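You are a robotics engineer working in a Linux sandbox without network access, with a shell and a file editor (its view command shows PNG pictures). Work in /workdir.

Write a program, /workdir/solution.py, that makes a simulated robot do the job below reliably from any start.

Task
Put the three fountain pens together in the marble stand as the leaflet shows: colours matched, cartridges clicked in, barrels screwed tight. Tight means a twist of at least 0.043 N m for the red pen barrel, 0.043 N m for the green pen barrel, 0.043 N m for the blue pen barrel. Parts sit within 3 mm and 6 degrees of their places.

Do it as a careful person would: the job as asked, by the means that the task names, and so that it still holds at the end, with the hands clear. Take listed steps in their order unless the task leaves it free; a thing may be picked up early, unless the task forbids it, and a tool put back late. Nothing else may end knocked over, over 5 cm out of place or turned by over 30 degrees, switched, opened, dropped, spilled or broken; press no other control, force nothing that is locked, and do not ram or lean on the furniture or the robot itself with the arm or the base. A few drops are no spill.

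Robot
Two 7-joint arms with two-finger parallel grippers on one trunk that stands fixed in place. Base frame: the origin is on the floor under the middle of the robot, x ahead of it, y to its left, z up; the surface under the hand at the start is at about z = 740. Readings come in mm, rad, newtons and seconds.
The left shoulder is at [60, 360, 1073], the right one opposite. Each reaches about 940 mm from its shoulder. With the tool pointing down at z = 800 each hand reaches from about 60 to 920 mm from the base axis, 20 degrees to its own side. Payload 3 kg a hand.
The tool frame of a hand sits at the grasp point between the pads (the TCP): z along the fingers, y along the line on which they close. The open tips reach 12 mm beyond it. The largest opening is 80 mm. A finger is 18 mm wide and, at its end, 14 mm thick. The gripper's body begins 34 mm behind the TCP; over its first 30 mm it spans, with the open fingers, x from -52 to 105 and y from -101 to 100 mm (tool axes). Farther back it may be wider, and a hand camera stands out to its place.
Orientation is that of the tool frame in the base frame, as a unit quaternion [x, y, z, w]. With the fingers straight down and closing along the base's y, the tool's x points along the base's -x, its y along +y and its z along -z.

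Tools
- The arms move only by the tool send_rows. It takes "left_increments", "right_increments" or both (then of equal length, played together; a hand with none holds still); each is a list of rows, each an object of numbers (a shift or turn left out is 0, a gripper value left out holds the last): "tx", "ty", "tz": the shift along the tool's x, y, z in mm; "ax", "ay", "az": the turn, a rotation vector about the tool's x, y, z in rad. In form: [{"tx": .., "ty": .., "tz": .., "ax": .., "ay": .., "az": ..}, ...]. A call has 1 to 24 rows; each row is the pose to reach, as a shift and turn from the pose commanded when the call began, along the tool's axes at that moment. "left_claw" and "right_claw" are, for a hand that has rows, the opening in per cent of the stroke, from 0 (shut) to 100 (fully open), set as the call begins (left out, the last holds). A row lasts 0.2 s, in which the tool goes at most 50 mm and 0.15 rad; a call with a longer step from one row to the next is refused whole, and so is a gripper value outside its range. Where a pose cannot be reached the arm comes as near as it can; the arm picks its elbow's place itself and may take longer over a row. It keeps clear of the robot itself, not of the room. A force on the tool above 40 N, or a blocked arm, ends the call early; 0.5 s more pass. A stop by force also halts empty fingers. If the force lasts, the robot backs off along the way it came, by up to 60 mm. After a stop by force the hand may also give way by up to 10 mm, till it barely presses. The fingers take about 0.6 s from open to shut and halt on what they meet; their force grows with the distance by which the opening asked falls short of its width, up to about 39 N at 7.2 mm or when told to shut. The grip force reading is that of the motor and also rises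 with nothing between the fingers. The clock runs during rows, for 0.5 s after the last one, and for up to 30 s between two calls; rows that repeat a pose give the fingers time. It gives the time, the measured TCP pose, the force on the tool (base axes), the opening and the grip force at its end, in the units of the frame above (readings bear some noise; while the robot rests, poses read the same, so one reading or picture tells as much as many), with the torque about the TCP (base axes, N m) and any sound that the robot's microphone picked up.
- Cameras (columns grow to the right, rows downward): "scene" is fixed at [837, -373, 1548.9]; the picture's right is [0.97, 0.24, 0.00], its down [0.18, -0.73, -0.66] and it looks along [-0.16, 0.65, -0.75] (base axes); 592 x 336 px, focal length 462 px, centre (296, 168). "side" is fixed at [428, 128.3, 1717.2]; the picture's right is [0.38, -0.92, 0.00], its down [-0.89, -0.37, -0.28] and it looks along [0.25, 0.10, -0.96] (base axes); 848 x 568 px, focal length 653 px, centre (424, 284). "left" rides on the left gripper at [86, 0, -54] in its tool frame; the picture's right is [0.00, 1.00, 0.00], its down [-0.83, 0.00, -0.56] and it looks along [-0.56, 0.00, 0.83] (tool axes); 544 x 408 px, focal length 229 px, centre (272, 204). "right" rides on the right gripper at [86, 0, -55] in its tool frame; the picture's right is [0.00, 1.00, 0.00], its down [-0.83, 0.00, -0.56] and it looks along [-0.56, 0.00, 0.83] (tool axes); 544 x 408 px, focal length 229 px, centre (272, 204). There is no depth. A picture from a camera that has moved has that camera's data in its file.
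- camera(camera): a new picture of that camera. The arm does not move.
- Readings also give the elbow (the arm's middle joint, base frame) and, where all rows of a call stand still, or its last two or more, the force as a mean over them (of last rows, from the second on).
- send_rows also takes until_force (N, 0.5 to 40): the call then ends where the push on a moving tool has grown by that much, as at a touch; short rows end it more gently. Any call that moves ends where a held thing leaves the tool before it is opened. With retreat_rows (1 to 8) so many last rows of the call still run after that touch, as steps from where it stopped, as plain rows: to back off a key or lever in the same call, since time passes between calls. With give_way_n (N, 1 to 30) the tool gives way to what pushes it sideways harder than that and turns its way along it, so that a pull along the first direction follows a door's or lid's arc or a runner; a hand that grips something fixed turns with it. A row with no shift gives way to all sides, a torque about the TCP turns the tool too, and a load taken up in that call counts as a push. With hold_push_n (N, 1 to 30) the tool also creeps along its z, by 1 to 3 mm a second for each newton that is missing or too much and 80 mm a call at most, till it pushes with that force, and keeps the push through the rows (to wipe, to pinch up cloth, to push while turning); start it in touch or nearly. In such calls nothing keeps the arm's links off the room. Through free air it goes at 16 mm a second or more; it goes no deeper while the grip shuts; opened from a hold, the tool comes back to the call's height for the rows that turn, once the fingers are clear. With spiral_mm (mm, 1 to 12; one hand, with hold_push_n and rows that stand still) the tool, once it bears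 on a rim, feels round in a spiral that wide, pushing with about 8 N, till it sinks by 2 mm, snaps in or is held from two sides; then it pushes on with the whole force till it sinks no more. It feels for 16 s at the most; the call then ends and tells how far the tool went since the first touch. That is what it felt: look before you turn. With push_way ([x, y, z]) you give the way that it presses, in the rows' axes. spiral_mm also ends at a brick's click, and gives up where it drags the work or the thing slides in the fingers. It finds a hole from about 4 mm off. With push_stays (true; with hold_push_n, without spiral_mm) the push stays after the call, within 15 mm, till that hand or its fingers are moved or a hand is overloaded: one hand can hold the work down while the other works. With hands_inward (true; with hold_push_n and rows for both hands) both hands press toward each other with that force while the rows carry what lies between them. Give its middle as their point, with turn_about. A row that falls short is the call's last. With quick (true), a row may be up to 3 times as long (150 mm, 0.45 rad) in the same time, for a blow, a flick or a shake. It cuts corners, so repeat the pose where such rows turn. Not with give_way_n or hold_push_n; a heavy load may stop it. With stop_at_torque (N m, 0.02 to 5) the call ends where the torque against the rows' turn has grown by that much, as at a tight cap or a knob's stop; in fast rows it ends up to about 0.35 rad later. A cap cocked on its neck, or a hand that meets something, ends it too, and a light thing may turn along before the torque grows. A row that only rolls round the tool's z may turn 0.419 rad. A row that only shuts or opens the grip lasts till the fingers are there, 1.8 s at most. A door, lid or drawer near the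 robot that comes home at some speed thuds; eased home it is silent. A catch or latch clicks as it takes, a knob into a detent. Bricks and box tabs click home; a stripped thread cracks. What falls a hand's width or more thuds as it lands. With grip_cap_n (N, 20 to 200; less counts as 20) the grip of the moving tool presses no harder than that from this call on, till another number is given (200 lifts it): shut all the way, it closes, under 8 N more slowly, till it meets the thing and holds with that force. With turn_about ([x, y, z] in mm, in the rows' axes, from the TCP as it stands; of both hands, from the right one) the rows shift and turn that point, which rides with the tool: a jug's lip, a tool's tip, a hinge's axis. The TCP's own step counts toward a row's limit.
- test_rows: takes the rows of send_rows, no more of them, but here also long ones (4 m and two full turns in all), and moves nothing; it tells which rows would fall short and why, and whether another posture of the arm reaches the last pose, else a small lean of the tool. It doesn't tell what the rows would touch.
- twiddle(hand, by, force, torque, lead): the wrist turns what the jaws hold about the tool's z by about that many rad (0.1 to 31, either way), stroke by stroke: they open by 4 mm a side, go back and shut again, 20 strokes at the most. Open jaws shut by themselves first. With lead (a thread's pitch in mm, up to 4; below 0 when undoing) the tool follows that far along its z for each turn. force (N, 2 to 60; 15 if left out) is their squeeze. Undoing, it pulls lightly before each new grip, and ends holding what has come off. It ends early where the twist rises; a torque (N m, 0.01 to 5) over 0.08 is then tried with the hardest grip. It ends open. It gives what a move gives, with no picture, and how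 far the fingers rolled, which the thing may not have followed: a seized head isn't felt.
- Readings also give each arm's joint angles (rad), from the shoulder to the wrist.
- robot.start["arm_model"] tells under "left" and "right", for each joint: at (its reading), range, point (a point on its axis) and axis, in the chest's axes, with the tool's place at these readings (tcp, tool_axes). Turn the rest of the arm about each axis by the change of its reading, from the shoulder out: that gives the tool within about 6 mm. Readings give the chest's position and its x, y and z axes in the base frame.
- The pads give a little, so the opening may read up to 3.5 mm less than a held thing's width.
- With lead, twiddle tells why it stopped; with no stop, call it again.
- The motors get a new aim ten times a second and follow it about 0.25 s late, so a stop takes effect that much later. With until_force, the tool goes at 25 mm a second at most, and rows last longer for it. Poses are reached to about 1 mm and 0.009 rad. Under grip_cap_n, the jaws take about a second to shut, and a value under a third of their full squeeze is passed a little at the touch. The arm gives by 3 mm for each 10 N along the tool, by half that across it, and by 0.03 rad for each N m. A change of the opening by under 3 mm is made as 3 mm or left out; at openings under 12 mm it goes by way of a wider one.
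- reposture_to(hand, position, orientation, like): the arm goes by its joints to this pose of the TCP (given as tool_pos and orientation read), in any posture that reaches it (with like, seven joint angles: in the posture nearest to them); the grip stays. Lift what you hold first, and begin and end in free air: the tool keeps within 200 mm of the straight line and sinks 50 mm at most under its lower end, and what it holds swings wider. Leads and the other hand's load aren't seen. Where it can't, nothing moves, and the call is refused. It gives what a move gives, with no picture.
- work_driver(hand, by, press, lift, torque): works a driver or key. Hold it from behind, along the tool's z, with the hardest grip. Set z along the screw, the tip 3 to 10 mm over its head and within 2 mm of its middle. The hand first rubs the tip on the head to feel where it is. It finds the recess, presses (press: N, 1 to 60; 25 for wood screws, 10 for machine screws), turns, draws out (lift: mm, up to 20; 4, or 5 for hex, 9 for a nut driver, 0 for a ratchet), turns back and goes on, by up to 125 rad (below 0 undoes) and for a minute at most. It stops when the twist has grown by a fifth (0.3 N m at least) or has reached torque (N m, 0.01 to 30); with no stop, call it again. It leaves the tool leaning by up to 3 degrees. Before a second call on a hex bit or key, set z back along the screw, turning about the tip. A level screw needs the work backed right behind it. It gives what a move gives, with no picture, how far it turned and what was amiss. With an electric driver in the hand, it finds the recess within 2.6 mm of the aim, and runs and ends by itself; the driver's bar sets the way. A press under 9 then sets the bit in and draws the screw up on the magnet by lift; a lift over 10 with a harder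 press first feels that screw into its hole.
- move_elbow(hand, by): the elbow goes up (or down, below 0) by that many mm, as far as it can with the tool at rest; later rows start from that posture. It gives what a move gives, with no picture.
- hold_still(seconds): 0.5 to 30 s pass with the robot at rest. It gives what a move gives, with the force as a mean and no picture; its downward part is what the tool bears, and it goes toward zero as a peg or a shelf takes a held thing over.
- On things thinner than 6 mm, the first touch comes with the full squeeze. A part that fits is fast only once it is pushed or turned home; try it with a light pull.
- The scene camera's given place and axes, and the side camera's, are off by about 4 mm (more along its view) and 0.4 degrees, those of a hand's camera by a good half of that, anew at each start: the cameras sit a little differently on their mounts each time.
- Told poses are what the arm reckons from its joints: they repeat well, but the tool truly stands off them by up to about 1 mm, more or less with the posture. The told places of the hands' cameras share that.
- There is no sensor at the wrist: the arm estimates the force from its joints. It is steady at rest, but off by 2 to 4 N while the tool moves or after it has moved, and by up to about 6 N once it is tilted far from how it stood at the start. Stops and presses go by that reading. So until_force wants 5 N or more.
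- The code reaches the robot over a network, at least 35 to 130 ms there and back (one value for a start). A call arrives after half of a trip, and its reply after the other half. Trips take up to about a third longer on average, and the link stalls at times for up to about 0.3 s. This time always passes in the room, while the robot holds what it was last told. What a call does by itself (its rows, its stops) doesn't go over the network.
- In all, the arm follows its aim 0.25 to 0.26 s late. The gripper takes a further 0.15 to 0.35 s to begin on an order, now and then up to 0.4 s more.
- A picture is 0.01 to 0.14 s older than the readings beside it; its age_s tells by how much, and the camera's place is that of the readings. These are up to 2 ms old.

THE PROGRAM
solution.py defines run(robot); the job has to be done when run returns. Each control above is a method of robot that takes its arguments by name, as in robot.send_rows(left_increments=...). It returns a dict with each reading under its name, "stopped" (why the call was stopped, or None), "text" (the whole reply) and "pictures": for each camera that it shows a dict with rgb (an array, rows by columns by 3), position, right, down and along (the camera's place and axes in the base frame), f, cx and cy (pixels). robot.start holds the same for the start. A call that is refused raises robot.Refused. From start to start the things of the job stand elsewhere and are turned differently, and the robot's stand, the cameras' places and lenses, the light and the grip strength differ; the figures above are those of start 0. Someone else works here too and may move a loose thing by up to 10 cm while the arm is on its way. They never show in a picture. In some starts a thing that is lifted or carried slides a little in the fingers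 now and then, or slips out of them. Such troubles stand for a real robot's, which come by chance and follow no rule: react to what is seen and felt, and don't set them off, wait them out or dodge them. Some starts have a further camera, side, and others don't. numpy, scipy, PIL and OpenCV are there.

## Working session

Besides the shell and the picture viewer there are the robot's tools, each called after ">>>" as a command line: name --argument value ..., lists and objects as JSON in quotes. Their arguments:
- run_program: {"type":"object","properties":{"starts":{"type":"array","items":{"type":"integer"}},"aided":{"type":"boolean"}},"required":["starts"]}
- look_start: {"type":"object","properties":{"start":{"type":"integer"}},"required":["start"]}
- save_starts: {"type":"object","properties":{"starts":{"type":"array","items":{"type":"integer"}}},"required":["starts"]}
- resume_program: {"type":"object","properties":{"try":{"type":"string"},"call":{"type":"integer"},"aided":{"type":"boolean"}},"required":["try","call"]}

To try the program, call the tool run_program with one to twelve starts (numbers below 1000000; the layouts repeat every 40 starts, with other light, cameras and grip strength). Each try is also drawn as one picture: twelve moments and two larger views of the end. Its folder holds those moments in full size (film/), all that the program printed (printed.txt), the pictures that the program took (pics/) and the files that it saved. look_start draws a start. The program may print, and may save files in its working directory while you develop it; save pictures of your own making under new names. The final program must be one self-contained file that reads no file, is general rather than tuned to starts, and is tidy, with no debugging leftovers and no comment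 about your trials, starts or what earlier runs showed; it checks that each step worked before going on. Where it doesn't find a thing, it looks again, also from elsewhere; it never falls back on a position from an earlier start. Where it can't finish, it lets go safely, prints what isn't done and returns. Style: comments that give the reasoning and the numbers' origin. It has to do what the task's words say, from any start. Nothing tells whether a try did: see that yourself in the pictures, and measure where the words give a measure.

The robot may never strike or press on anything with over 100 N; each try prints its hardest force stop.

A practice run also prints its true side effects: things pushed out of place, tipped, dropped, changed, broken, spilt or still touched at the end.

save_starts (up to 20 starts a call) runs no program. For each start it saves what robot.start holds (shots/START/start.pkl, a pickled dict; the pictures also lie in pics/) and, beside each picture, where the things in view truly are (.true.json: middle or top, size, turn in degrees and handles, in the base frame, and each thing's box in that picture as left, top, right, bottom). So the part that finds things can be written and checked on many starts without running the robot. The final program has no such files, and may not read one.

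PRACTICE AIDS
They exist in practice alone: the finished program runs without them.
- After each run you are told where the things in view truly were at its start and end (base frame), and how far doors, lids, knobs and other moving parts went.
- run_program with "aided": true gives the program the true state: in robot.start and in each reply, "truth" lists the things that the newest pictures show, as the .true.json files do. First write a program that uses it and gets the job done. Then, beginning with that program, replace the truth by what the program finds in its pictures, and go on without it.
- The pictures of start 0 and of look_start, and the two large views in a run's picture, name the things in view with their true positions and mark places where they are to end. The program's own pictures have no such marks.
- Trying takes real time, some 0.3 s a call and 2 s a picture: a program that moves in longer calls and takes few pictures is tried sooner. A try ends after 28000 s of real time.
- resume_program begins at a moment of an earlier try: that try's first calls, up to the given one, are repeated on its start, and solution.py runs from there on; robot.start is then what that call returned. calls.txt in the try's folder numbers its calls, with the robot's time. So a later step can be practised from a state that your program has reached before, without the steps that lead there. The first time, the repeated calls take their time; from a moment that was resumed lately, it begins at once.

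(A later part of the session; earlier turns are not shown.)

```bash
cd /workdir; ls; ls dev runs | head -200; wc -l src/*; cat dev/build.sh
```

```text
dev
final.py
final_v4.py
pics
runs
shots
solution.py
src
src_v1
src_v2
src_v3
src_v4
start0
dev:
a.png
build.sh
c1.py
cal.pkl
cal2.py
cal3.py
cal4.py
cal5.py
cal6.py
cal7.py
cal8.py
cal9.py
calev.py
chk.py
col.py
common.py
data.py
ed.py
ev.py
fault.py
gap.py
hb.py
ho.py
hold.py
hold2.py
hs.py
hs2.py
hset.py
hv.py
ins.py
kin.py
lay.py
lay2.py
lg.sh
lib0.py
m.png
m0.png
m1.png
model.py
model2.py
model3.py
mont.py
ortho.py
padfit.py
pk.py
rel.py
s1.txt
s2.txt
sc.py
shape.py
shape2.py
sim.py
sim_all.txt
slides.py
t.py
t.txt
tail.py
tw.py
vt.py
vv.py
watch.py
x1.py
z.py
z2.py

runs:
003_start1
004_start1
005_start1
006_start1
007_start1
008_start1
009_start1
010_start1
011_start1
012_start1
013_start1
014_start40
014_start42
014_start44
014_start47
014_start49
014_start53
014_start57
014_start63
014_start68
014_start73
015_start13
016_start0
016_start1
017_start1
017_start2
017_start3
017_start4
018_start1
019_start0
019_start1
019_start10
019_start11
019_start12
019_start13
019_start14
019_start3
019_start4
019_start5
019_start6
019_start8
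020_start0
020_start1
020_start12
020_start23
020_start25
020_start3
020_start4
020_start6
020_start7
020_start9
021_start3
022_start3
023_start3
024_start3
025_start3
026_start3
027_start3
028_start3
029_start3
030_start3
031_start3
032_start23
033_start1007
033_start1009
033_start1015
033_start1016
033_start1017
033_start1018
033_start1019
033_start1020
033_start1021
033_start1022
033_start1023
033_start1035
034_start1000
034_start1001
034_start1002
034_start1003
034_start1004
034_start1005
034_start1006
034_start1008
034_start1010
034_start1011
034_start1012
034_start1056
  107 src/a_head.py
  149 src/b_kit.py
  227 src/c_vision.py
  257 src/d_arm.py
  334 src/e_scene.py
  495 src/f_job.py
 1569 total
cd /workdir; cat src/*.py > final.py; if [ "$1" = final ]; then cp final.py solution.py; else cat final.py dev/tail.py $1 > solution.py; fi; python3 -c "import ast;ast.parse(open('/workdir/solution.py').read())"; wc -l final.py
```

```bash
cd /workdir; cp src_v4/c_vision.py src/c_vision.py; cat src/a_head.py src/b_kit.py
```

```text
"""Assembles three fountain pens in their marble stand, in the leaflet's order.

All lengths are mm, angles rad, forces N, in the robot's base frame unless said otherwise.
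"""
import collections
import copy
import itertools
import re

import cv2
import numpy as np
from scipy.spatial.transform import Rotation

X, Y, UP = np.eye(3)
DEGREE = np.pi / 180
TABLE = 740.0                       # height of the work surface, from the task


class Trouble(Exception):
    """A step did not work out; the text says what was seen or felt."""


# ---------------------------------------------------------------------------------------------
# Geometry

def turn(vector):
    return Rotation.from_rotvec(vector).as_matrix()


def turn_of(matrix):
    return Rotation.from_matrix(matrix).as_rotvec()


def norm(v):
    return float(np.linalg.norm(v))


def unit(v):
    return v / np.linalg.norm(v, axis=-1, keepdims=True)


def level(v):
    return v * [1, 1, 0]


def bearing(v):
    return np.arctan2(v[1], v[0])


def frame(z, x):
    """The axes with this z, and with x as near to the given one as can be."""
    z = unit(np.asarray(z, float))
    x = unit(x - z * (z @ x))
    return np.array([x, np.cross(z, x), z]).T


class Pose:
    """A place and three axes (the columns). a @ b is b, given in a's axes, in the outer ones."""

    def __init__(self, place, axes):
        self.place, self.axes = np.array(place, float), np.array(axes, float)

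    def __matmul__(self, other):
        return other.put(self.carry(other.place), self.axes @ other.axes)

    def put(self, place, axes):
        twin = copy.copy(self)
        twin.place, twin.axes = place, axes
        return twin

    def shifted(self, shift):
        return self.put(self.place + shift, self.axes)

    def inverse(self):
        return Pose(-self.place @ self.axes, self.axes.T)

    def carry(self, points):
        return self.place + points @ self.axes.T

    def local(self, points):
        return (points - self.place) @ self.axes

    @property
    def axis(self):
        return self.axes[:, 2]

    def at(self, along):
        return self.place + along * self.axis


def upright(place, spin=0.0):
    return Pose(place, turn(spin * UP))


class Hull:
    """The convex outline, seen from above, of some places: how far they reach in 24 directions."""
    WAYS = turn(np.outer(np.arange(24) * np.pi / 12, UP)) @ X

    def __init__(self, places):
        reach = np.asarray(places) @ self.WAYS.T
        self.bounds = reach.max(0)
        self.middle = self.bounds @ self.WAYS / 12

    def excess(self, points):
        return (points @ self.WAYS.T - self.bounds).max(-1)


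# ---------------------------------------------------------------------------------------------
# The kit. Every part is round, so it is given by its radius along its axis. The axis runs from
# the nib's end to the barrel's, and 0 is the part's middle.

COLOURS = ('red', 'green', 'blue')              # the sockets' order along the stand's x
KINDS = ('section', 'cartridge', 'barrel')      # the leaflet's order
HALF_LENGTH = {'section': 31.0, 'cartridge': 30.0, 'barrel': 44.0}
RADIUS = {'section': 7.5, 'cartridge': 3.5, 'barrel': 7.5}
# The coloured stretch of each part, as (place on the axis, radius). Only this is looked for:
# gold, black and white change too much with the light and with what lies behind them.
PAINT = {
    'section': [(-10.5, 4.5), (5.0, 5.8), (5.0, 7.3), (16.4, 7.3)],
    'cartridge': [(-22.0, 3.45), (29.3, 3.45), (29.3, 0.0)],
    'barrel': [(-44.0, 7.25), (15.0, 7.25), (31.0, 6.75), (44.2, 5.3)],
    'ring': [(0.0, 16.7), (1.0, 16.7), (8.0, 0.0)],
}
SOCKET_PITCH = 68.0
RING_HEIGHT = TABLE + 22.5          # the coloured rings lie on the marble
RIM_HEIGHT = TABLE + 62.0           # top of the brass sockets
RACK_HEIGHT = TABLE + 21.0          # cartridges stand 16 deep in it, barrels on pegs on it
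# Height of each part's middle as it is laid out, and when it has been set into its pen.
LAID_OUT = {'section': TABLE + 21.3, 'cartridge': RACK_HEIGHT + 14.0, 'barrel': RACK_HEIGHT + 44.0}
SEATED = {'section': RIM_HEIGHT - 5.0, 'cartridge': RIM_HEIGHT + 44.0, 'barrel': RIM_HEIGHT + 61.0}
THREAD_TURNS, THREAD_PITCH = 4.0, 0.75          # from resting on the thread to the barrel's stop


def outline(profile, eye, spacing, sunk=False):
    """Points on the edge of a round coloured shape seen from eye, both in the shape's axes, and
    beside each point one a little along the edge and one a little inside the colour."""
    across = max(np.hypot(eye[0], eye[1]), 1e-6)
    if profile[-1][0] == profile[-2][0] and eye[2] - profile[-1][0] < across / 2:
        profile = profile[:-1]      # seen at under 27 degrees, a glossy flat end mirrors the room

    def point(s, r, phi):
        phi = phi + bearing(eye)
        return np.stack(np.broadcast_arrays(r * np.cos(phi), r * np.sin(phi), s), -1)

    # Each band of the surface faces the eye within an angle +-seen around the eye's bearing.
    bands = list(zip(profile, profile[1:]))
    seen = [np.arccos(np.clip((r0 * (s1 - s0) + (r1 - r0) * (eye[2] - s0))
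                              / max(across * (s1 - s0), 1e-9), -1, 1))
            for (s0, r0), (s1, r1) in bands]
    edge, along, inside = [], [], []
    for i, ((s0, r0), (s1, r1)) in enumerate(bands):
        if 0 < seen[i] < np.pi:     # the band's two flanks
            count = max(2, int((s1 - s0) / spacing))
            t = (np.arange(count) + 0.5) / count
            for phi in (seen[i], -seen[i]):
                s, r = s0 + t * (s1 - s0), r0 + t * (r1 - r0)
                edge.append(point(s, r, phi))
                along.append(point(s + 0.01 * (s1 - s0), r + 0.01 * (r1 - r0), phi))
                inside.append(point(s, r, 0.7 * phi))
    for i, (s, r) in enumerate(profile):    # the arcs where a band in sight meets one that isn't
        below, above = ([0.0] + seen)[i], (seen + [0.0])[i]
        low, high = sorted((below, above))
        count = int(r * (high - low) / spacing + 0.5)
        # The colour goes on beyond a step, and beyond a lower end that is seen from below or in a hole.
        step = sum(s == other for other, radius in profile if radius) > 1 or (i == 0 and (sunk or eye[2] < s))
        if count and not step:
            s_in, r_in = profile[i - 1 if below > above else i + 1]
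            for side in (1, -1):
                phi = side * (low + (high - low) * (np.arange(count) + 0.5) / count)
                edge.append(point(s, r, phi))
                along.append(point(s, r, phi + 0.02))
                inside.append(point(s + 0.05 * (s_in - s), r + 0.05 * (r_in - r), phi))
    if not edge:
        return np.zeros((3, 0, 3))
    return np.array([np.concatenate(part) for part in (edge, along, inside)])


class Thing(Pose):
    """A part or the stand: its middle, its axes (z is its own axis) and its coloured shapes."""

    def __init__(self, kind, colour, place, axes, sunk=0.0, pivot=0.0):
        super().__init__(place, axes)
        self.kind, self.colour = kind, colour
        self.sunk = sunk            # so much of its lower end is hidden in a hole
        self.pivot = pivot          # the place on its axis that it would tilt about
        self.fallen = False         # then its height and tilt are not known beforehand

    def __str__(self):
        return f'{self.colour} {self.kind}' if self.colour else self.kind

    @property
    def name(self):
        return self.kind, self.colour

    @property
    def stands(self):
        return self.axis[2] > 0.9

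    def moved(self, step):
        """A copy that is shifted by step[:3] and turned by step[3:], along its own axes."""
        axes = self.axes @ turn(step[3:])
        return self.put(self.carry(step[:3] + self.pivot * UP) - self.pivot * axes[:, 2], axes)

    def shapes(self):
        """(colour, offset, profile) of each coloured shape."""
        if self.kind == 'stand':
            return [(c, X * SOCKET_PITCH * (i - 1), PAINT['ring']) for i, c in enumerate(COLOURS)]
        low = self.sunk - HALF_LENGTH[self.kind]
        profile = PAINT[self.kind]
        first = max(i for i, (s, _) in enumerate(profile) if i == 0 or s <= low)
        start = (max(low, profile[first][0]), profile[first][1])
        return [(self.colour, np.zeros(3), [start] + profile[first + 1:])]

    def outlines(self, eye, spacing):
        """(colour, outline) of each of its shapes. eye and the outlines are in its own axes."""
        return [(colour, outline(profile, eye - offset, spacing, self.sunk > 0) + offset)
                for colour, offset, profile in self.shapes()]

    def balls(self):
        """Rows of (x, y, z, radius) that fill the thing, for keeping clear of it."""
        if self.kind == 'stand':    # a slab of 200 by 60 with three tubes of 16 across
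            local = [(x, y, 0, 0) for x in range(-100, 101, 10) for y in range(-30, 31, 10)]
            local += [(SOCKET_PITCH * i, 0, RIM_HEIGHT - RING_HEIGHT - z, 8)
                      for i in (-1, 0, 1) for z in range(7, 40, 6)]
        else:
            radius = RADIUS[self.kind]
            end = HALF_LENGTH[self.kind] - radius
            local = [(0, 0, s, radius) for s in np.linspace(-end, end, 13)]
            if self.kind == 'section':      # only its step is that thick
                local = [(0, 0, s, radius if 8 < s < 16 else 4.0 + 2.0 * (s > -12)) for s in range(-27, 26, 4)]
        local = np.array(local, float)
        return np.column_stack([self.carry(local[:, :3]), local[:, 3]])


def laid_out(kind, colour, spin=0.0):
    """A part as it lies in the tray or stands in the rack, yet without its place on the table."""
    if kind == 'section':
        return Thing(kind, colour, LAID_OUT[kind] * UP, frame(turn(spin * UP) @ X, UP))
    sunk = max(RACK_HEIGHT - LAID_OUT[kind] + HALF_LENGTH[kind], 0.0)
    return Thing(kind, colour, LAID_OUT[kind] * UP, np.eye(3), sunk)


def fallen(kind, colour, support, spin):
    """A part that lies on something of that height, yet without its place on the table."""
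    part = Thing(kind, colour, (support + RADIUS[kind]) * UP, frame(turn(spin * UP) @ X, UP))
    part.fallen = True
    return part


def seated(stand, kind, colour):
    """A part in its pen. The section is loose in its socket, so the pen tilts about the rim."""
    middle = stand.carry(X * SOCKET_PITCH * (COLOURS.index(colour) - 1)) + (SEATED[kind] - RING_HEIGHT) * UP
    sunk = {'section': 36.0, 'cartridge': 12.0, 'barrel': 0.0}[kind]
    return Thing(kind, colour, middle, np.eye(3), sunk, RIM_HEIGHT - SEATED[kind])
```

```bash
cd /workdir; cat src/c_vision.py src/d_arm.py
```

```text
# ---------------------------------------------------------------------------------------------
# Seeing

FIXED = 1e-6                        # leeway of a number that is not to be fitted
# A hand camera's error, from the task: about 2.3 mm, more of it along the view, and 0.25 degrees.
MOUNT_LEEWAY = np.array([1.6, 1.6, 3.2, 0.004, 0.004, 0.004])


def sample(image, pixels):
    """The image's values at these points (pixel i has its middle at i + 0.5), 0 outside it."""
    flat = (pixels.reshape(-1, 2) - 0.5).astype(np.float32)
    rows = -(-len(flat) // 1024)    # cv2.remap takes maps of under 32768 a side
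    grid = np.resize(flat, (rows, 1024, 2))
    values = cv2.remap(image, grid, None, cv2.INTER_LINEAR)
    return values.reshape(rows * 1024, -1)[:len(flat)].reshape(pixels.shape[:-1] + image.shape[2:])


def camera_pose(picture):
    return Pose(picture['position'], np.transpose([picture[k] for k in ('right', 'down', 'along')]))


class View:
    """One picture. mount is the camera's shift and turn off its told pose, in its own axes;
    it is shared by all pictures of that camera, so a calibration corrects earlier ones too.
    blinds holds the corners of boxes that block the sight."""

    def __init__(self, picture, told, mount, blinds=()):
        self.told, self.mount = told, mount
        self.focal = picture['f']
        self.centre = np.array([picture['cx'], picture['cy']])
        self.rgb = np.asarray(picture['rgb'], np.float32)
        # Ratios of the channels don't depend on brightness. Table, wood, marble and brass all
        # lie near ln(R/G) + ln(B/G) = 0 with R >= G >= B; each tint runs from 0 at that band's
        # edge to 1 at the paint's own ratio. Adding 8 grey levels quiets the grain in the dark.
        log = np.log(cv2.GaussianBlur(self.rgb, (0, 0), 0.6) + 8.0)
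        r, b = log[..., 0] - log[..., 1], log[..., 2] - log[..., 1]
        self.tint = {'red': np.clip((np.minimum(r + b, r) - 0.22) / 0.4, 0, 1),
                     'green': np.clip(np.minimum(-r, -b) / 0.35, 0, 1),
                     'blue': np.clip((np.minimum(b, b - r) - 0.02) / 0.3, 0, 1),
                     'black': -log[..., 1]}
        self.free = np.pad(np.ones(np.subtract(r.shape, 8), np.float32), 4)
        for corners in blinds:
            cv2.fillConvexPoly(self.free, cv2.convexHull(self.project(corners).astype(np.int32)), 0)

    def pose(self, step=np.zeros(6)):
        mount = self.mount + step
        return self.told @ Pose(mount[:3], turn(mount[3:]))

    def project(self, points, step=np.zeros(6)):
        local = self.pose(step).local(points)
        return self.centre + self.focal * local[..., :2] / np.maximum(local[..., 2:], 1e-3)

    def shows(self, pixels):
        return sample(self.free, pixels) > 0.99


class Pads(Pose):
    """The black rubber pads of a hand, with a view of them. They lie as near to its camera as a
    held part does, and their place is known, so they tell where the camera sits."""
    # A pad's corners as the camera sees them, in tool axes with y counted from the pad's face.
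    CORNERS = np.array([(9.6, 1.5, 8.9), (9.6, 9.0, 8.9), (9.6, 9.0, -5.0), (-9.6, 9.0, -5.0), (-9.6, 1.5, -5.0)])

    def __init__(self, tool, opening, view):
        super().__init__(tool.place, tool.axes)
        self.view = view
        starts, ends = self.CORNERS[:-1] + opening / 2 * Y, self.CORNERS[1:] + opening / 2 * Y
        edge = starts + np.linspace(0.2, 0.8, 10)[:, None, None] * (ends - starts)
        one = np.reshape([edge, edge + 0.01 * (ends - starts), 0.9 * edge + 0.1 * starts.mean(0)], (3, -1, 3))
        self.outline = np.concatenate([one, one * [1, -1, 1]], axis=1)

    def outlines(self, eye, spacing):
        return [('black', self.outline)]

    def guess_mount(self):
        """Shifts the camera so that the pads are darkest inside their outline and lightest around it."""
        view = self.view
        view.mount[:] = 0
        edge, _, inside = self.carry(self.outline)
        shifts = np.array(list(itertools.product(np.arange(-4, 4.1, 0.5), repeat=3))) * MOUNT_LEEWAY[:3]
        inner, outer = (sample(view.tint['black'], view.project(points - (shifts @ view.told.axes.T)[:, None]))
                        for points in (inside, 2 * edge - inside))
        view.mount[:3] = shifts[np.argmax((inner - outer).sum(1))]


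class Edges:
    """Where a view shows the edge of a thing's colour, searched across the expected outline."""

    def __init__(self, thing, view, reach):
        self.view = view
        eye = thing.local(view.pose().place)
        spacing = max(1.0, 1.5 * norm(eye) / view.focal)
        offsets = np.arange(-reach - 2.0, reach + 2.1, 0.5)
        points, normals, found, self.expected = [], [], [], 0
        for colour, local in thing.outlines(eye, spacing):
            if not local.size:
                continue
            edge, along, inside = view.project(thing.carry(local))
            keep = view.shows(edge) & (np.abs(along - edge).sum(1) > 1e-6)
            if not keep.any():
                continue
            self.expected += keep.sum()
            edge, tangent = edge[keep], unit((along - edge)[keep])
            normal = tangent[:, ::-1] * [1, -1]
            normal *= np.where(((edge - inside[keep]) * normal).sum(1) < 0, -1, 1)[:, None]
            # The colour ends where the tint drops most, the nearer place winning a tie.
            tint = sample(view.tint[colour], edge[:, None] + offsets[:, None] * normal[:, None])
            drop = tint[:, :-8] - tint[:, 8:]
            steep = tint[:, 3:-5] - tint[:, 5:-3]
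            best = np.argmax(drop + steep - 0.3 * np.abs(offsets[4:-4]) / reach, axis=1)
            good = drop[np.arange(len(best)), best] > 0.3
            rough = edge + offsets[4:-4][best, None] * normal
            # The tint's edge shifts with the background's brightness. The half-way mix of the
            # two sides' colours doesn't, and the sum of the mix across the edge gives its place.
            cut = sample(view.rgb, rough[:, None] + np.linspace(-2.5, 2.5, 11)[:, None] * normal[:, None])
            inner, outer = cut[:, :2].mean(1), cut[:, -2:].mean(1)
            contrast = inner - outer
            mix = ((cut - outer[:, None]) * contrast[:, None]).sum(2) / ((contrast ** 2).sum(1)[:, None] + 1)
            shift = 0.5 * np.clip(mix[:, 2:-2], 0, 1).sum(1) - 1.75
            points.append(local[0][keep][good])
            normals.append(normal[good])
            found.append((rough + shift[:, None] * normal)[good])
        self.points, self.normals, self.found = (
            np.concatenate(a) if a else np.zeros((0, n))
            for a, n in ((points, 3), (normals, 2), (found, 2)))

    def misses(self, thing, camera_step=np.zeros(6)):
        """How many pixels the thing's outline lies outside each edge that was found."""
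        pixels = self.view.project(thing.carry(self.points), camera_step)
        return ((pixels - self.found) * self.normals).sum(1)


def agreement(thing, views):
    """The share of the thing's outline that the views show within a pixel of where it should be."""
    edges = [Edges(thing, view, 2.0) for view in views]
    hits = sum((np.abs(e.misses(thing)) < 1.0).sum() for e in edges)
    return hits / max(sum(e.expected for e in edges), 20)


def fit(thing, leeway, views, reaches=(7.0, 4.0, 2.0, 2.0), pads=None):
    """Moves the thing till its outline lies on the edges in the views. The leeway holds the likely
    error of each of the six numbers of Thing.moved. Given the Pads of the views' hand, it fits
    the camera's mount as well."""
    leeway = np.concatenate([leeway, MOUNT_LEEWAY])
    step = np.concatenate([np.zeros(6), views[0].mount])
    free = np.arange(12 if pads else 6)
    nudges = np.diag(([0.05] * 3 + [5e-4] * 3) * 2)[free]

    def misses(nudge):
        now = thing.moved(step[:6] + nudge[:6])
        return np.concatenate([e.misses(now, nudge[6:]) for e in edges] + [e.misses(pads, nudge[6:]) for e in fixed])

    for reach in reaches:
        edges = [Edges(thing.moved(step[:6]), view, reach) for view in views]
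        fixed = [Edges(pads, pads.view, reach)] if pads else []
        for _ in range(3):
            miss = misses(np.zeros(12))
            slope = np.array([(misses(nudge) - miss) / nudge.sum() for nudge in nudges])
            # Cauchy weights shed hidden and wrong edges. Neighbouring edge points err alike,
            # so each counts as if it were off by 1.5 pixels.
            weighted = slope / (1 + (miss / (0.3 * reach)) ** 2) / 1.5 ** 2
            prior = np.diag(leeway[free] ** -2.0)
            change = np.zeros(12)
            change[free] = -np.linalg.solve(prior + weighted @ slope.T, prior @ step[free] + weighted @ miss)
            step += change
            views[0].mount += change[6:]
    return thing.moved(step[:6])


def likeness(thing, places, views):
    """For each of the places: how much more the thing's colour shows inside its outline than
    beside it if it stood there. It is the mean over the views that show the place, of which
    there must be two if there are two views."""
    scores, shown = [], []
    for view in views:
        inner, outer = [], []
        for colour, offset, profile in thing.shapes():
            middles = places + thing.axes @ offset
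            (s0, r0), (s1, _) = profile[0], profile[-1]
            if thing.kind == 'stand':
                around = np.array([turn(UP * a)[:, 0] for a in np.arange(8) * np.pi / 4])
                inside, beside = (middles[:, None] + r * around for r in (r0 - 3.0, r0 + 5.0))
            else:
                along = np.array([*np.linspace(s0 + 2, s1 - 2, 6), s0 - 9, s1 + 9])
                core = middles[:, None] + along[:, None] * thing.axis
                aside = unit(np.cross(thing.axis, core - view.pose().place) + 1e-9)
                front = core + r0 * np.cross(thing.axis, aside)
                inside, ends = front[:, :6], np.stack([front[:, 6], core[:, 7]], axis=1)
                aside = aside[:, :6] * (RADIUS[thing.kind] + 3.0)
                beside = np.concatenate([core[:, :6] + aside, core[:, :6] - aside, ends, ends], axis=1)
            inner.append(sample(view.tint[colour], view.project(inside)).mean(1))
            outer.append(sample(view.tint[colour], view.project(beside)).mean(1))
        scores.append(np.mean(inner, 0) - np.mean(outer, 0) - np.std(inner, 0))
        shown.append(view.shows(view.project(places)))
    count = np.sum(shown, axis=0)
    return np.sum(np.multiply(scores, shown), axis=0) / np.maximum(count, 1) * (count >= min(2, len(views)))


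def search(poses, views, middle, span, count=6):
    """The likeliest few places, within span of middle, for a thing in one of these poses.
    Each pose is a Thing at the right height. Drawings on the leaflet fall away where there
    are two views, as they don't lie at that height in both."""
    steps = np.arange(-span, span, 2.5)
    grid = np.stack(np.meshgrid(steps + middle[0], steps + middle[1], [0.0]), -1).reshape(-1, 3)
    colour, _, profile = poses[0].shapes()[len(poses[0].shapes()) // 2]
    near = [cv2.dilate(view.tint[colour], np.ones((15, 15) if poses[0].kind == 'stand' else (3, 3)))
            for view in views]
    core = (profile[0][0] + profile[-1][0]) / 2
    found, spots = [], {}
    for pose in poses:
        height = round(pose.at(core)[2], 1)
        if height not in spots:     # only where the middle of its colour falls on that colour
            hits = sum(sample(image, view.project(grid + height * UP)) > 0.5
                       for image, view in zip(near, views))
            spots[height] = grid[hits >= min(2, len(views))] + height * UP
        if len(spots[height]):
            places = spots[height] - core * pose.axis
            score = likeness(pose, places, views)
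            found += [(score[i], pose, places[i]) for i in np.argsort(-score)[:40] if score[i] > 0.2]
    best = []
    for score, pose, place in sorted(found, key=lambda item: -item[0]):
        if len(best) < count and all(norm(place - b.place) > 8 or pose.axis @ b.axis < 0 for b in best):
            best.append(pose.put(place, pose.axes))
    return best



# ---------------------------------------------------------------------------------------------
# The arms

PAD = 3.4                           # the pads' middle lies so far beyond the TCP
TIP = 12.0                          # and their ends so far
EMPTY = 3.0                         # the thinnest part is 7 wide, and the pads give by up to 3.5
ROW_KEYS = ('tx', 'ty', 'tz', 'ax', 'ay', 'az')
ROW_SHIFT, ROW_TURN = 40.0, 0.145   # just under what send_rows allows a row
TOUCH = 8.0                         # above the 2 to 6 N by which the force reading may be off


def hand_boxes(opening):
    """The hand as boxes (low corner, high corner) in tool axes. The first five are in sight of
    its camera."""
    boxes = []
    for side in (1, -1):
        inner = side * opening / 2
        boxes += [[(-9, inner, -10), (9, inner + side * 14, TIP)],          # finger's end
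                  [(-10.5, inner, -34), (10.5, inner + side * 27, -10)]]    # finger's root
    boxes += [[(-22, -101, -50), (22, 101, -34)], [(-32, -101, -100), (32, 101, -50)],  # body
              [(-52, -15, -85), (-28, 15, -47)], [(30, -17, -100), (115, 17, -45)],     # plug, camera
              [(-45, -45, -290), (45, 45, -100)]]                                       # wrist
    return np.sort(np.array(boxes, float), axis=1)


def corners(boxes):
    return np.array([list(itertools.product(*box.T)) for box in boxes])


def clearance(pose, opening, balls):
    """The narrowest gap between a hand at this pose and the balls."""
    boxes = hand_boxes(opening)
    points = pose.local(balls[:, :3])[:, None]
    outside = np.maximum(np.maximum(boxes[:, 0] - points, points - boxes[:, 1]), 0)
    return np.min(np.linalg.norm(outside, axis=2) - balls[:, 3:], initial=1000.0)


def grasp(along, pitch, spin=0.0, depth=PAD):
    """The tool's pose in a part's axes, with the pads at that place on its axis. At pitch 0 the
    hand comes over the part's upper end; at 90 degrees it comes from the side, along the part's
    x turned by spin, with its camera toward the nib's end."""
    axes = turn(spin * UP) @ np.diag([-1.0, 1.0, -1.0]) @ turn(-pitch * Y)
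    return Pose(along * UP - depth * axes[:, 2], axes)


class Arm:
    """One arm with its hand and camera."""

    def __init__(self, robot, hand):
        self.robot, self.hand = robot, hand
        model = robot.start['arm_model'][hand]
        chest = Pose(robot.start['chest position'], np.transpose(robot.start['chest axes']))
        self.zero, self.limits = np.array(model['at']), np.array(model['range']).T
        self.points = chest.carry(np.array(model['point']))
        self.directions = unit(np.array(model['axis']) @ chest.axes.T)
        tool = np.transpose(model['tool_axes'])
        self.tool = chest @ Pose(model['tcp'], frame(tool[:, 2], tool[:, 0]))
        self.shoulder = self.points[1]
        self.side = np.sign(self.shoulder[1])
        self.mount = np.zeros(6)
        self.calibrated = False
        self.hold = None            # the part in the fingers, in tool axes
        self.room = None            # a Hull of the places that are known to be free
        self.clicked = False
        self.read(robot.start)
        self.aim = self.pose        # the commanded pose, which rows are reckoned from
        # A picture's own place may lie 1 mm off the tool's readings. The moves go by the
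        # readings, so all later views are placed by them too.
        picture = robot.start['pictures'][hand]
        self.camera = self.pose.inverse() @ camera_pose(picture)
        self.pads = Pads(self.pose, self.opening, View(picture, camera_pose(picture), self.mount))
        self.pads.guess_mount()

    def __str__(self):
        return f'{self.hand} hand'

    def read(self, reply):
        axes = Rotation.from_quat(reply[f'{self.hand}_orientation']).as_matrix()
        self.pose = Pose(reply[f'{self.hand}_tool_pos'], axes)
        self.joints = np.array(reply[f'{self.hand}_joint angles'])
        self.force = np.array(reply[f'{self.hand}_force'])
        self.opening = reply[f'{self.hand}_grip_width']
        self.stopped = reply['stopped']
        self.clicked |= bool(re.search('heard:.*(snap|click)', reply['text']))

    def call(self, control, goal, **arguments):
        try:
            self.read(getattr(self.robot, control)(**arguments))
        except self.robot.Refused as refusal:
            raise Trouble(f'the {self} could not move: {refusal}') from None
        # A free move ends within about 1 mm of its goal, off by a new amount each time.
        missed = norm(goal.place - self.pose.place) > 1.5 or norm(goal.axes - self.pose.axes) > 0.03
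        self.aim = self.pose if self.stopped or missed else goal
        if self.hold and self.opening < EMPTY:
            part, self.hold = self.hold, None
            raise Trouble(f'the {part} has slipped out of the {self}')

    def outward(self, place):
        return unit(level(place - self.shoulder))

    # Kinematics

    def forward(self, joints):
        """For rows of joint angles: the TCP's place and axes, and each joint's point and axis."""
        axes, shift = np.tile(np.eye(3), (len(joints), 1, 1)), np.zeros((len(joints), 3))
        points, directions = [], []
        for i in range(7):
            points.append(axes @ self.points[i] + shift)
            directions.append(axes @ self.directions[i])
            spin = turn(directions[i] * (joints[:, i:i + 1] - self.zero[i]))
            axes = spin @ axes
            shift = np.einsum('nij,nj->ni', spin, shift - points[i]) + points[i]
        return (axes @ self.tool.place + shift, axes @ self.tool.axes,
                np.stack(points, 1), np.stack(directions, 1))

    def postures(self, poses, guess=None):
        """Joint angles for each pose, and what each posture costs: infinite where the pose is out
        of reach, and rising as the elbow straightens, a joint nears its stop or the arm juts out."""
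        places, axes = np.array([p.place for p in poses]), np.array([p.axes for p in poses])
        if guess is not None:
            return self.solve(places, axes, guess)
        guess = np.tile([0.0, 0.3, 0.0, 1.8, 0.0, 1.0, 0.0], (len(poses), 1))   # elbow up
        guess[:, 0] = bearing((places - self.shoulder).T) * self.directions[0, 2]
        rest = Rotation.from_matrix(self.forward(guess)[1].transpose(0, 2, 1) @ axes).as_quat()
        roll = 2 * np.arctan2(rest[:, 2], rest[:, 3]) * np.sign(self.directions[6] @ self.tool.axis)
        middle = self.limits[:, 6].mean()
        roll = (roll - middle + np.pi) % (2 * np.pi) - np.pi
        guess[:, 6] = middle + roll
        joints, costs = self.solve(places, axes, guess)
        # The hand can't roll all the way round. Near the gap, the other way round may be better.
        again = np.flatnonzero(np.abs(roll) > 2.2)
        if len(again):
            guess[:, 6] -= 2 * np.pi * np.sign(roll)
            other, cost = self.solve(places[again], axes[again], guess[again])
            better = cost < costs[again]
            joints[again[better]], costs[again[better]] = other[better], cost[better]
        return joints, costs

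    def solve(self, places, axes, guess):
        joints = np.array(guess, float)
        easy = self.limits + [[0.5], [-0.5]]
        easy[0, 3] = 1.2            # the elbow is straight at 0.47
        for step in range(50):
            # The spare freedom keeps the joints in their easy ranges, and else tips the elbow toward
            # the other arm, away from any side wall. The way to do that flips as the elbow passes
            # over the shoulder, at -0.25 of the second joint. The last joint is left to itself, as
            # the real arm doesn't swing its elbow to spare it.
            wish = np.clip(joints, *easy) - joints
            wish[:, 2] = np.clip(-0.25 - joints[:, 1], -0.2, 0.2) - joints[:, 2]
            weight = (wish != 0) * np.array([2, 2, 0.5, 6, 2, 2, 0]) * 1000 * (step < 40)
            place, now, points, directions = self.forward(joints)
            miss = np.hstack([places - place, 200 * turn_of(axes @ now.transpose(0, 2, 1))])
            error = np.linalg.norm(miss, axis=1)
            slope = np.concatenate([np.cross(directions, place[:, None] - points), 200 * directions], 2)
            matrix = slope @ slope.transpose(0, 2, 1) + np.eye(7) * (weight + 10 + 3 * error[:, None])[:, None]
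            pull = np.einsum('nij,nj->ni', slope, miss) + weight * wish
            change = np.linalg.solve(matrix, pull[..., None])[..., 0]
            joints += change * 0.3 / np.maximum(np.abs(change).max(1, keepdims=True), 0.3)
            joints[:, 3] = np.maximum(joints[:, 3], 0.6)
        room = np.minimum(joints - self.limits[0], self.limits[1] - joints).min(1)
        # At an elbow angle of 0.8 the arm has 10 mm left, more than the model is off by.
        cost = 10 * np.maximum(1.2 - joints[:, 3], 0) + 10 * np.maximum(0.35 - room, 0)
        # Walls and the leaflet aren't looked for. Being flat, they lie outside the hull of free
        # places, and a wall about 100 beyond it at the nearest. Elbow and wrist are 150 thick.
        hand = np.einsum('nij,kj->nki', axes, corners(hand_boxes(0.0)[4:]).reshape(-1, 3)) + places[:, None]
        out = np.maximum(self.room.excess(hand).max(1), self.room.excess(points[:, (3, 5)]).max(1) + 75)
        cost += np.maximum(out - 55, 0) / 25 + np.maximum(out - 85, 0) / 2
        return joints, np.where((error < 1) & (room > 0.12) & (joints[:, 3] > 0.8), cost, np.inf)

    # Moves

    def follow(self, poses, **options):
        """Sends the poses as rows, in as many calls as it takes. True if nothing stopped it."""
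        for first in range(0, len(poses), 24):
            batch = poses[first:first + 24]
            steps = [self.aim.inverse() @ pose for pose in batch]
            rows = [dict(zip(ROW_KEYS, map(float, [*s.place, *turn_of(s.axes)]))) for s in steps]
            self.call('send_rows', batch[-1], **{f'{self.hand}_increments': rows}, **options)
            if self.stopped:
                return False
        return True

    def route(self, *legs):
        """Poses along straight legs, each given as (goal, longest step)."""
        poses = [self.aim]
        for goal, step in legs:
            start = poses[-1]
            shift, spin = goal.place - start.place, turn_of(goal.axes @ start.axes.T)
            count = int(max(norm(shift) / step, norm(spin) / ROW_TURN)) + 1
            poses += [Pose(start.place + t * shift, turn(t * spin) @ start.axes)
                      for t in np.arange(1, count + 1) / count]
        return poses[1:]

    def move(self, goal, step=ROW_SHIFT):
        if not self.follow(self.route((goal, step))):
            raise Trouble(f'the {self} was stopped: {self.stopped}')

    def feel(self, *legs):
        """Goes along the legs till it touches something. Returns the way left to the last goal."""
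        self.follow(self.route(*legs), until_force=TOUCH)
        return norm(legs[-1][0].place - self.pose.place)

    def push(self, poses, force, **options):
        """Follows the poses while it presses straight down with that force."""
        return self.follow(poses, hold_push_n=force, push_way=(-UP @ self.aim.axes).tolist(), **options)

    def ease(self, force):
        """Takes a push off again: under it, the commanded pose lies 0.6 mm a newton lower."""
        self.follow([self.aim.shifted(0.55 * force * UP)])

    def grip(self, opening, lift=0.0):
        self.follow([self.aim.shifted(lift * UP)], **{f'{self.hand}_claw': opening / 0.8})

    def reposture(self, goal, joints):
        self.call('reposture_to', goal, hand=self.hand, position=goal.place.tolist(), like=joints.tolist(),
                  orientation=Rotation.from_matrix(goal.axes).as_quat().tolist())
        if self.stopped:
            raise Trouble(f'the {self} was stopped: {self.stopped}')

    def lowest(self, pose):
        """The height of the lowest point of the hand and of what it holds, at that pose."""
        low = pose.carry(corners(hand_boxes(30.0)))[..., 2].min()
        if self.hold:
            balls = (pose @ self.hold).balls()
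            low = min(low, (balls[:, 2] - balls[:, 3]).min())
        return low

    def above(self, pose, floor):
        return pose.shifted(max(floor - self.lowest(pose), 0) * UP)

    def travel(self, goal, floor, back=130.0):
        """Goes to a pose in free air, staying above the floor. It goes by its joints, as rows let
        the elbow wander, and in stretches short enough to keep the point that far back from the
        TCP near a straight line. With the hand's middle, neither of its ends swings wide."""
        (last,), (cost,) = self.postures([goal])
        if np.isinf(cost):
            raise Trouble(f'the {self} cannot reach {goal.place.round()}')
        if self.lowest(self.pose) < floor - 5:
            self.move(self.above(self.aim, floor))
        start, shift = self.pose.at(-back), goal.at(-back) - self.pose.at(-back)
        change = last - self.joints
        count = int(max(norm(shift) / 220, np.abs(change[:6]).max() / 0.9, abs(change[6]) / 1.6,
                        norm(goal.axis - self.pose.axis) / 0.5)) + 1
        shares = np.arange(1, count + 1) / count
        blend = self.joints + shares[:, None] * change
        poses = [self.above(Pose(start + t * shift + back * axes[:, 2], axes), floor + 15)  # the way sags
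                 for t, axes in zip(shares[:-1], self.forward(blend)[1])] + [goal]
        for pose, joints, cost in zip(poses, *self.postures(poses, blend)):
            if np.isfinite(cost) or pose is goal:
                self.reposture(pose, last if pose is goal else joints)

    def look(self):
        picture = self.robot.camera(camera=self.hand)['pictures'][self.hand]
        blinds = self.pose.carry(corners(hand_boxes(self.opening)[:5]))
        return View(picture, self.pose @ self.camera, self.mount, blinds)
```

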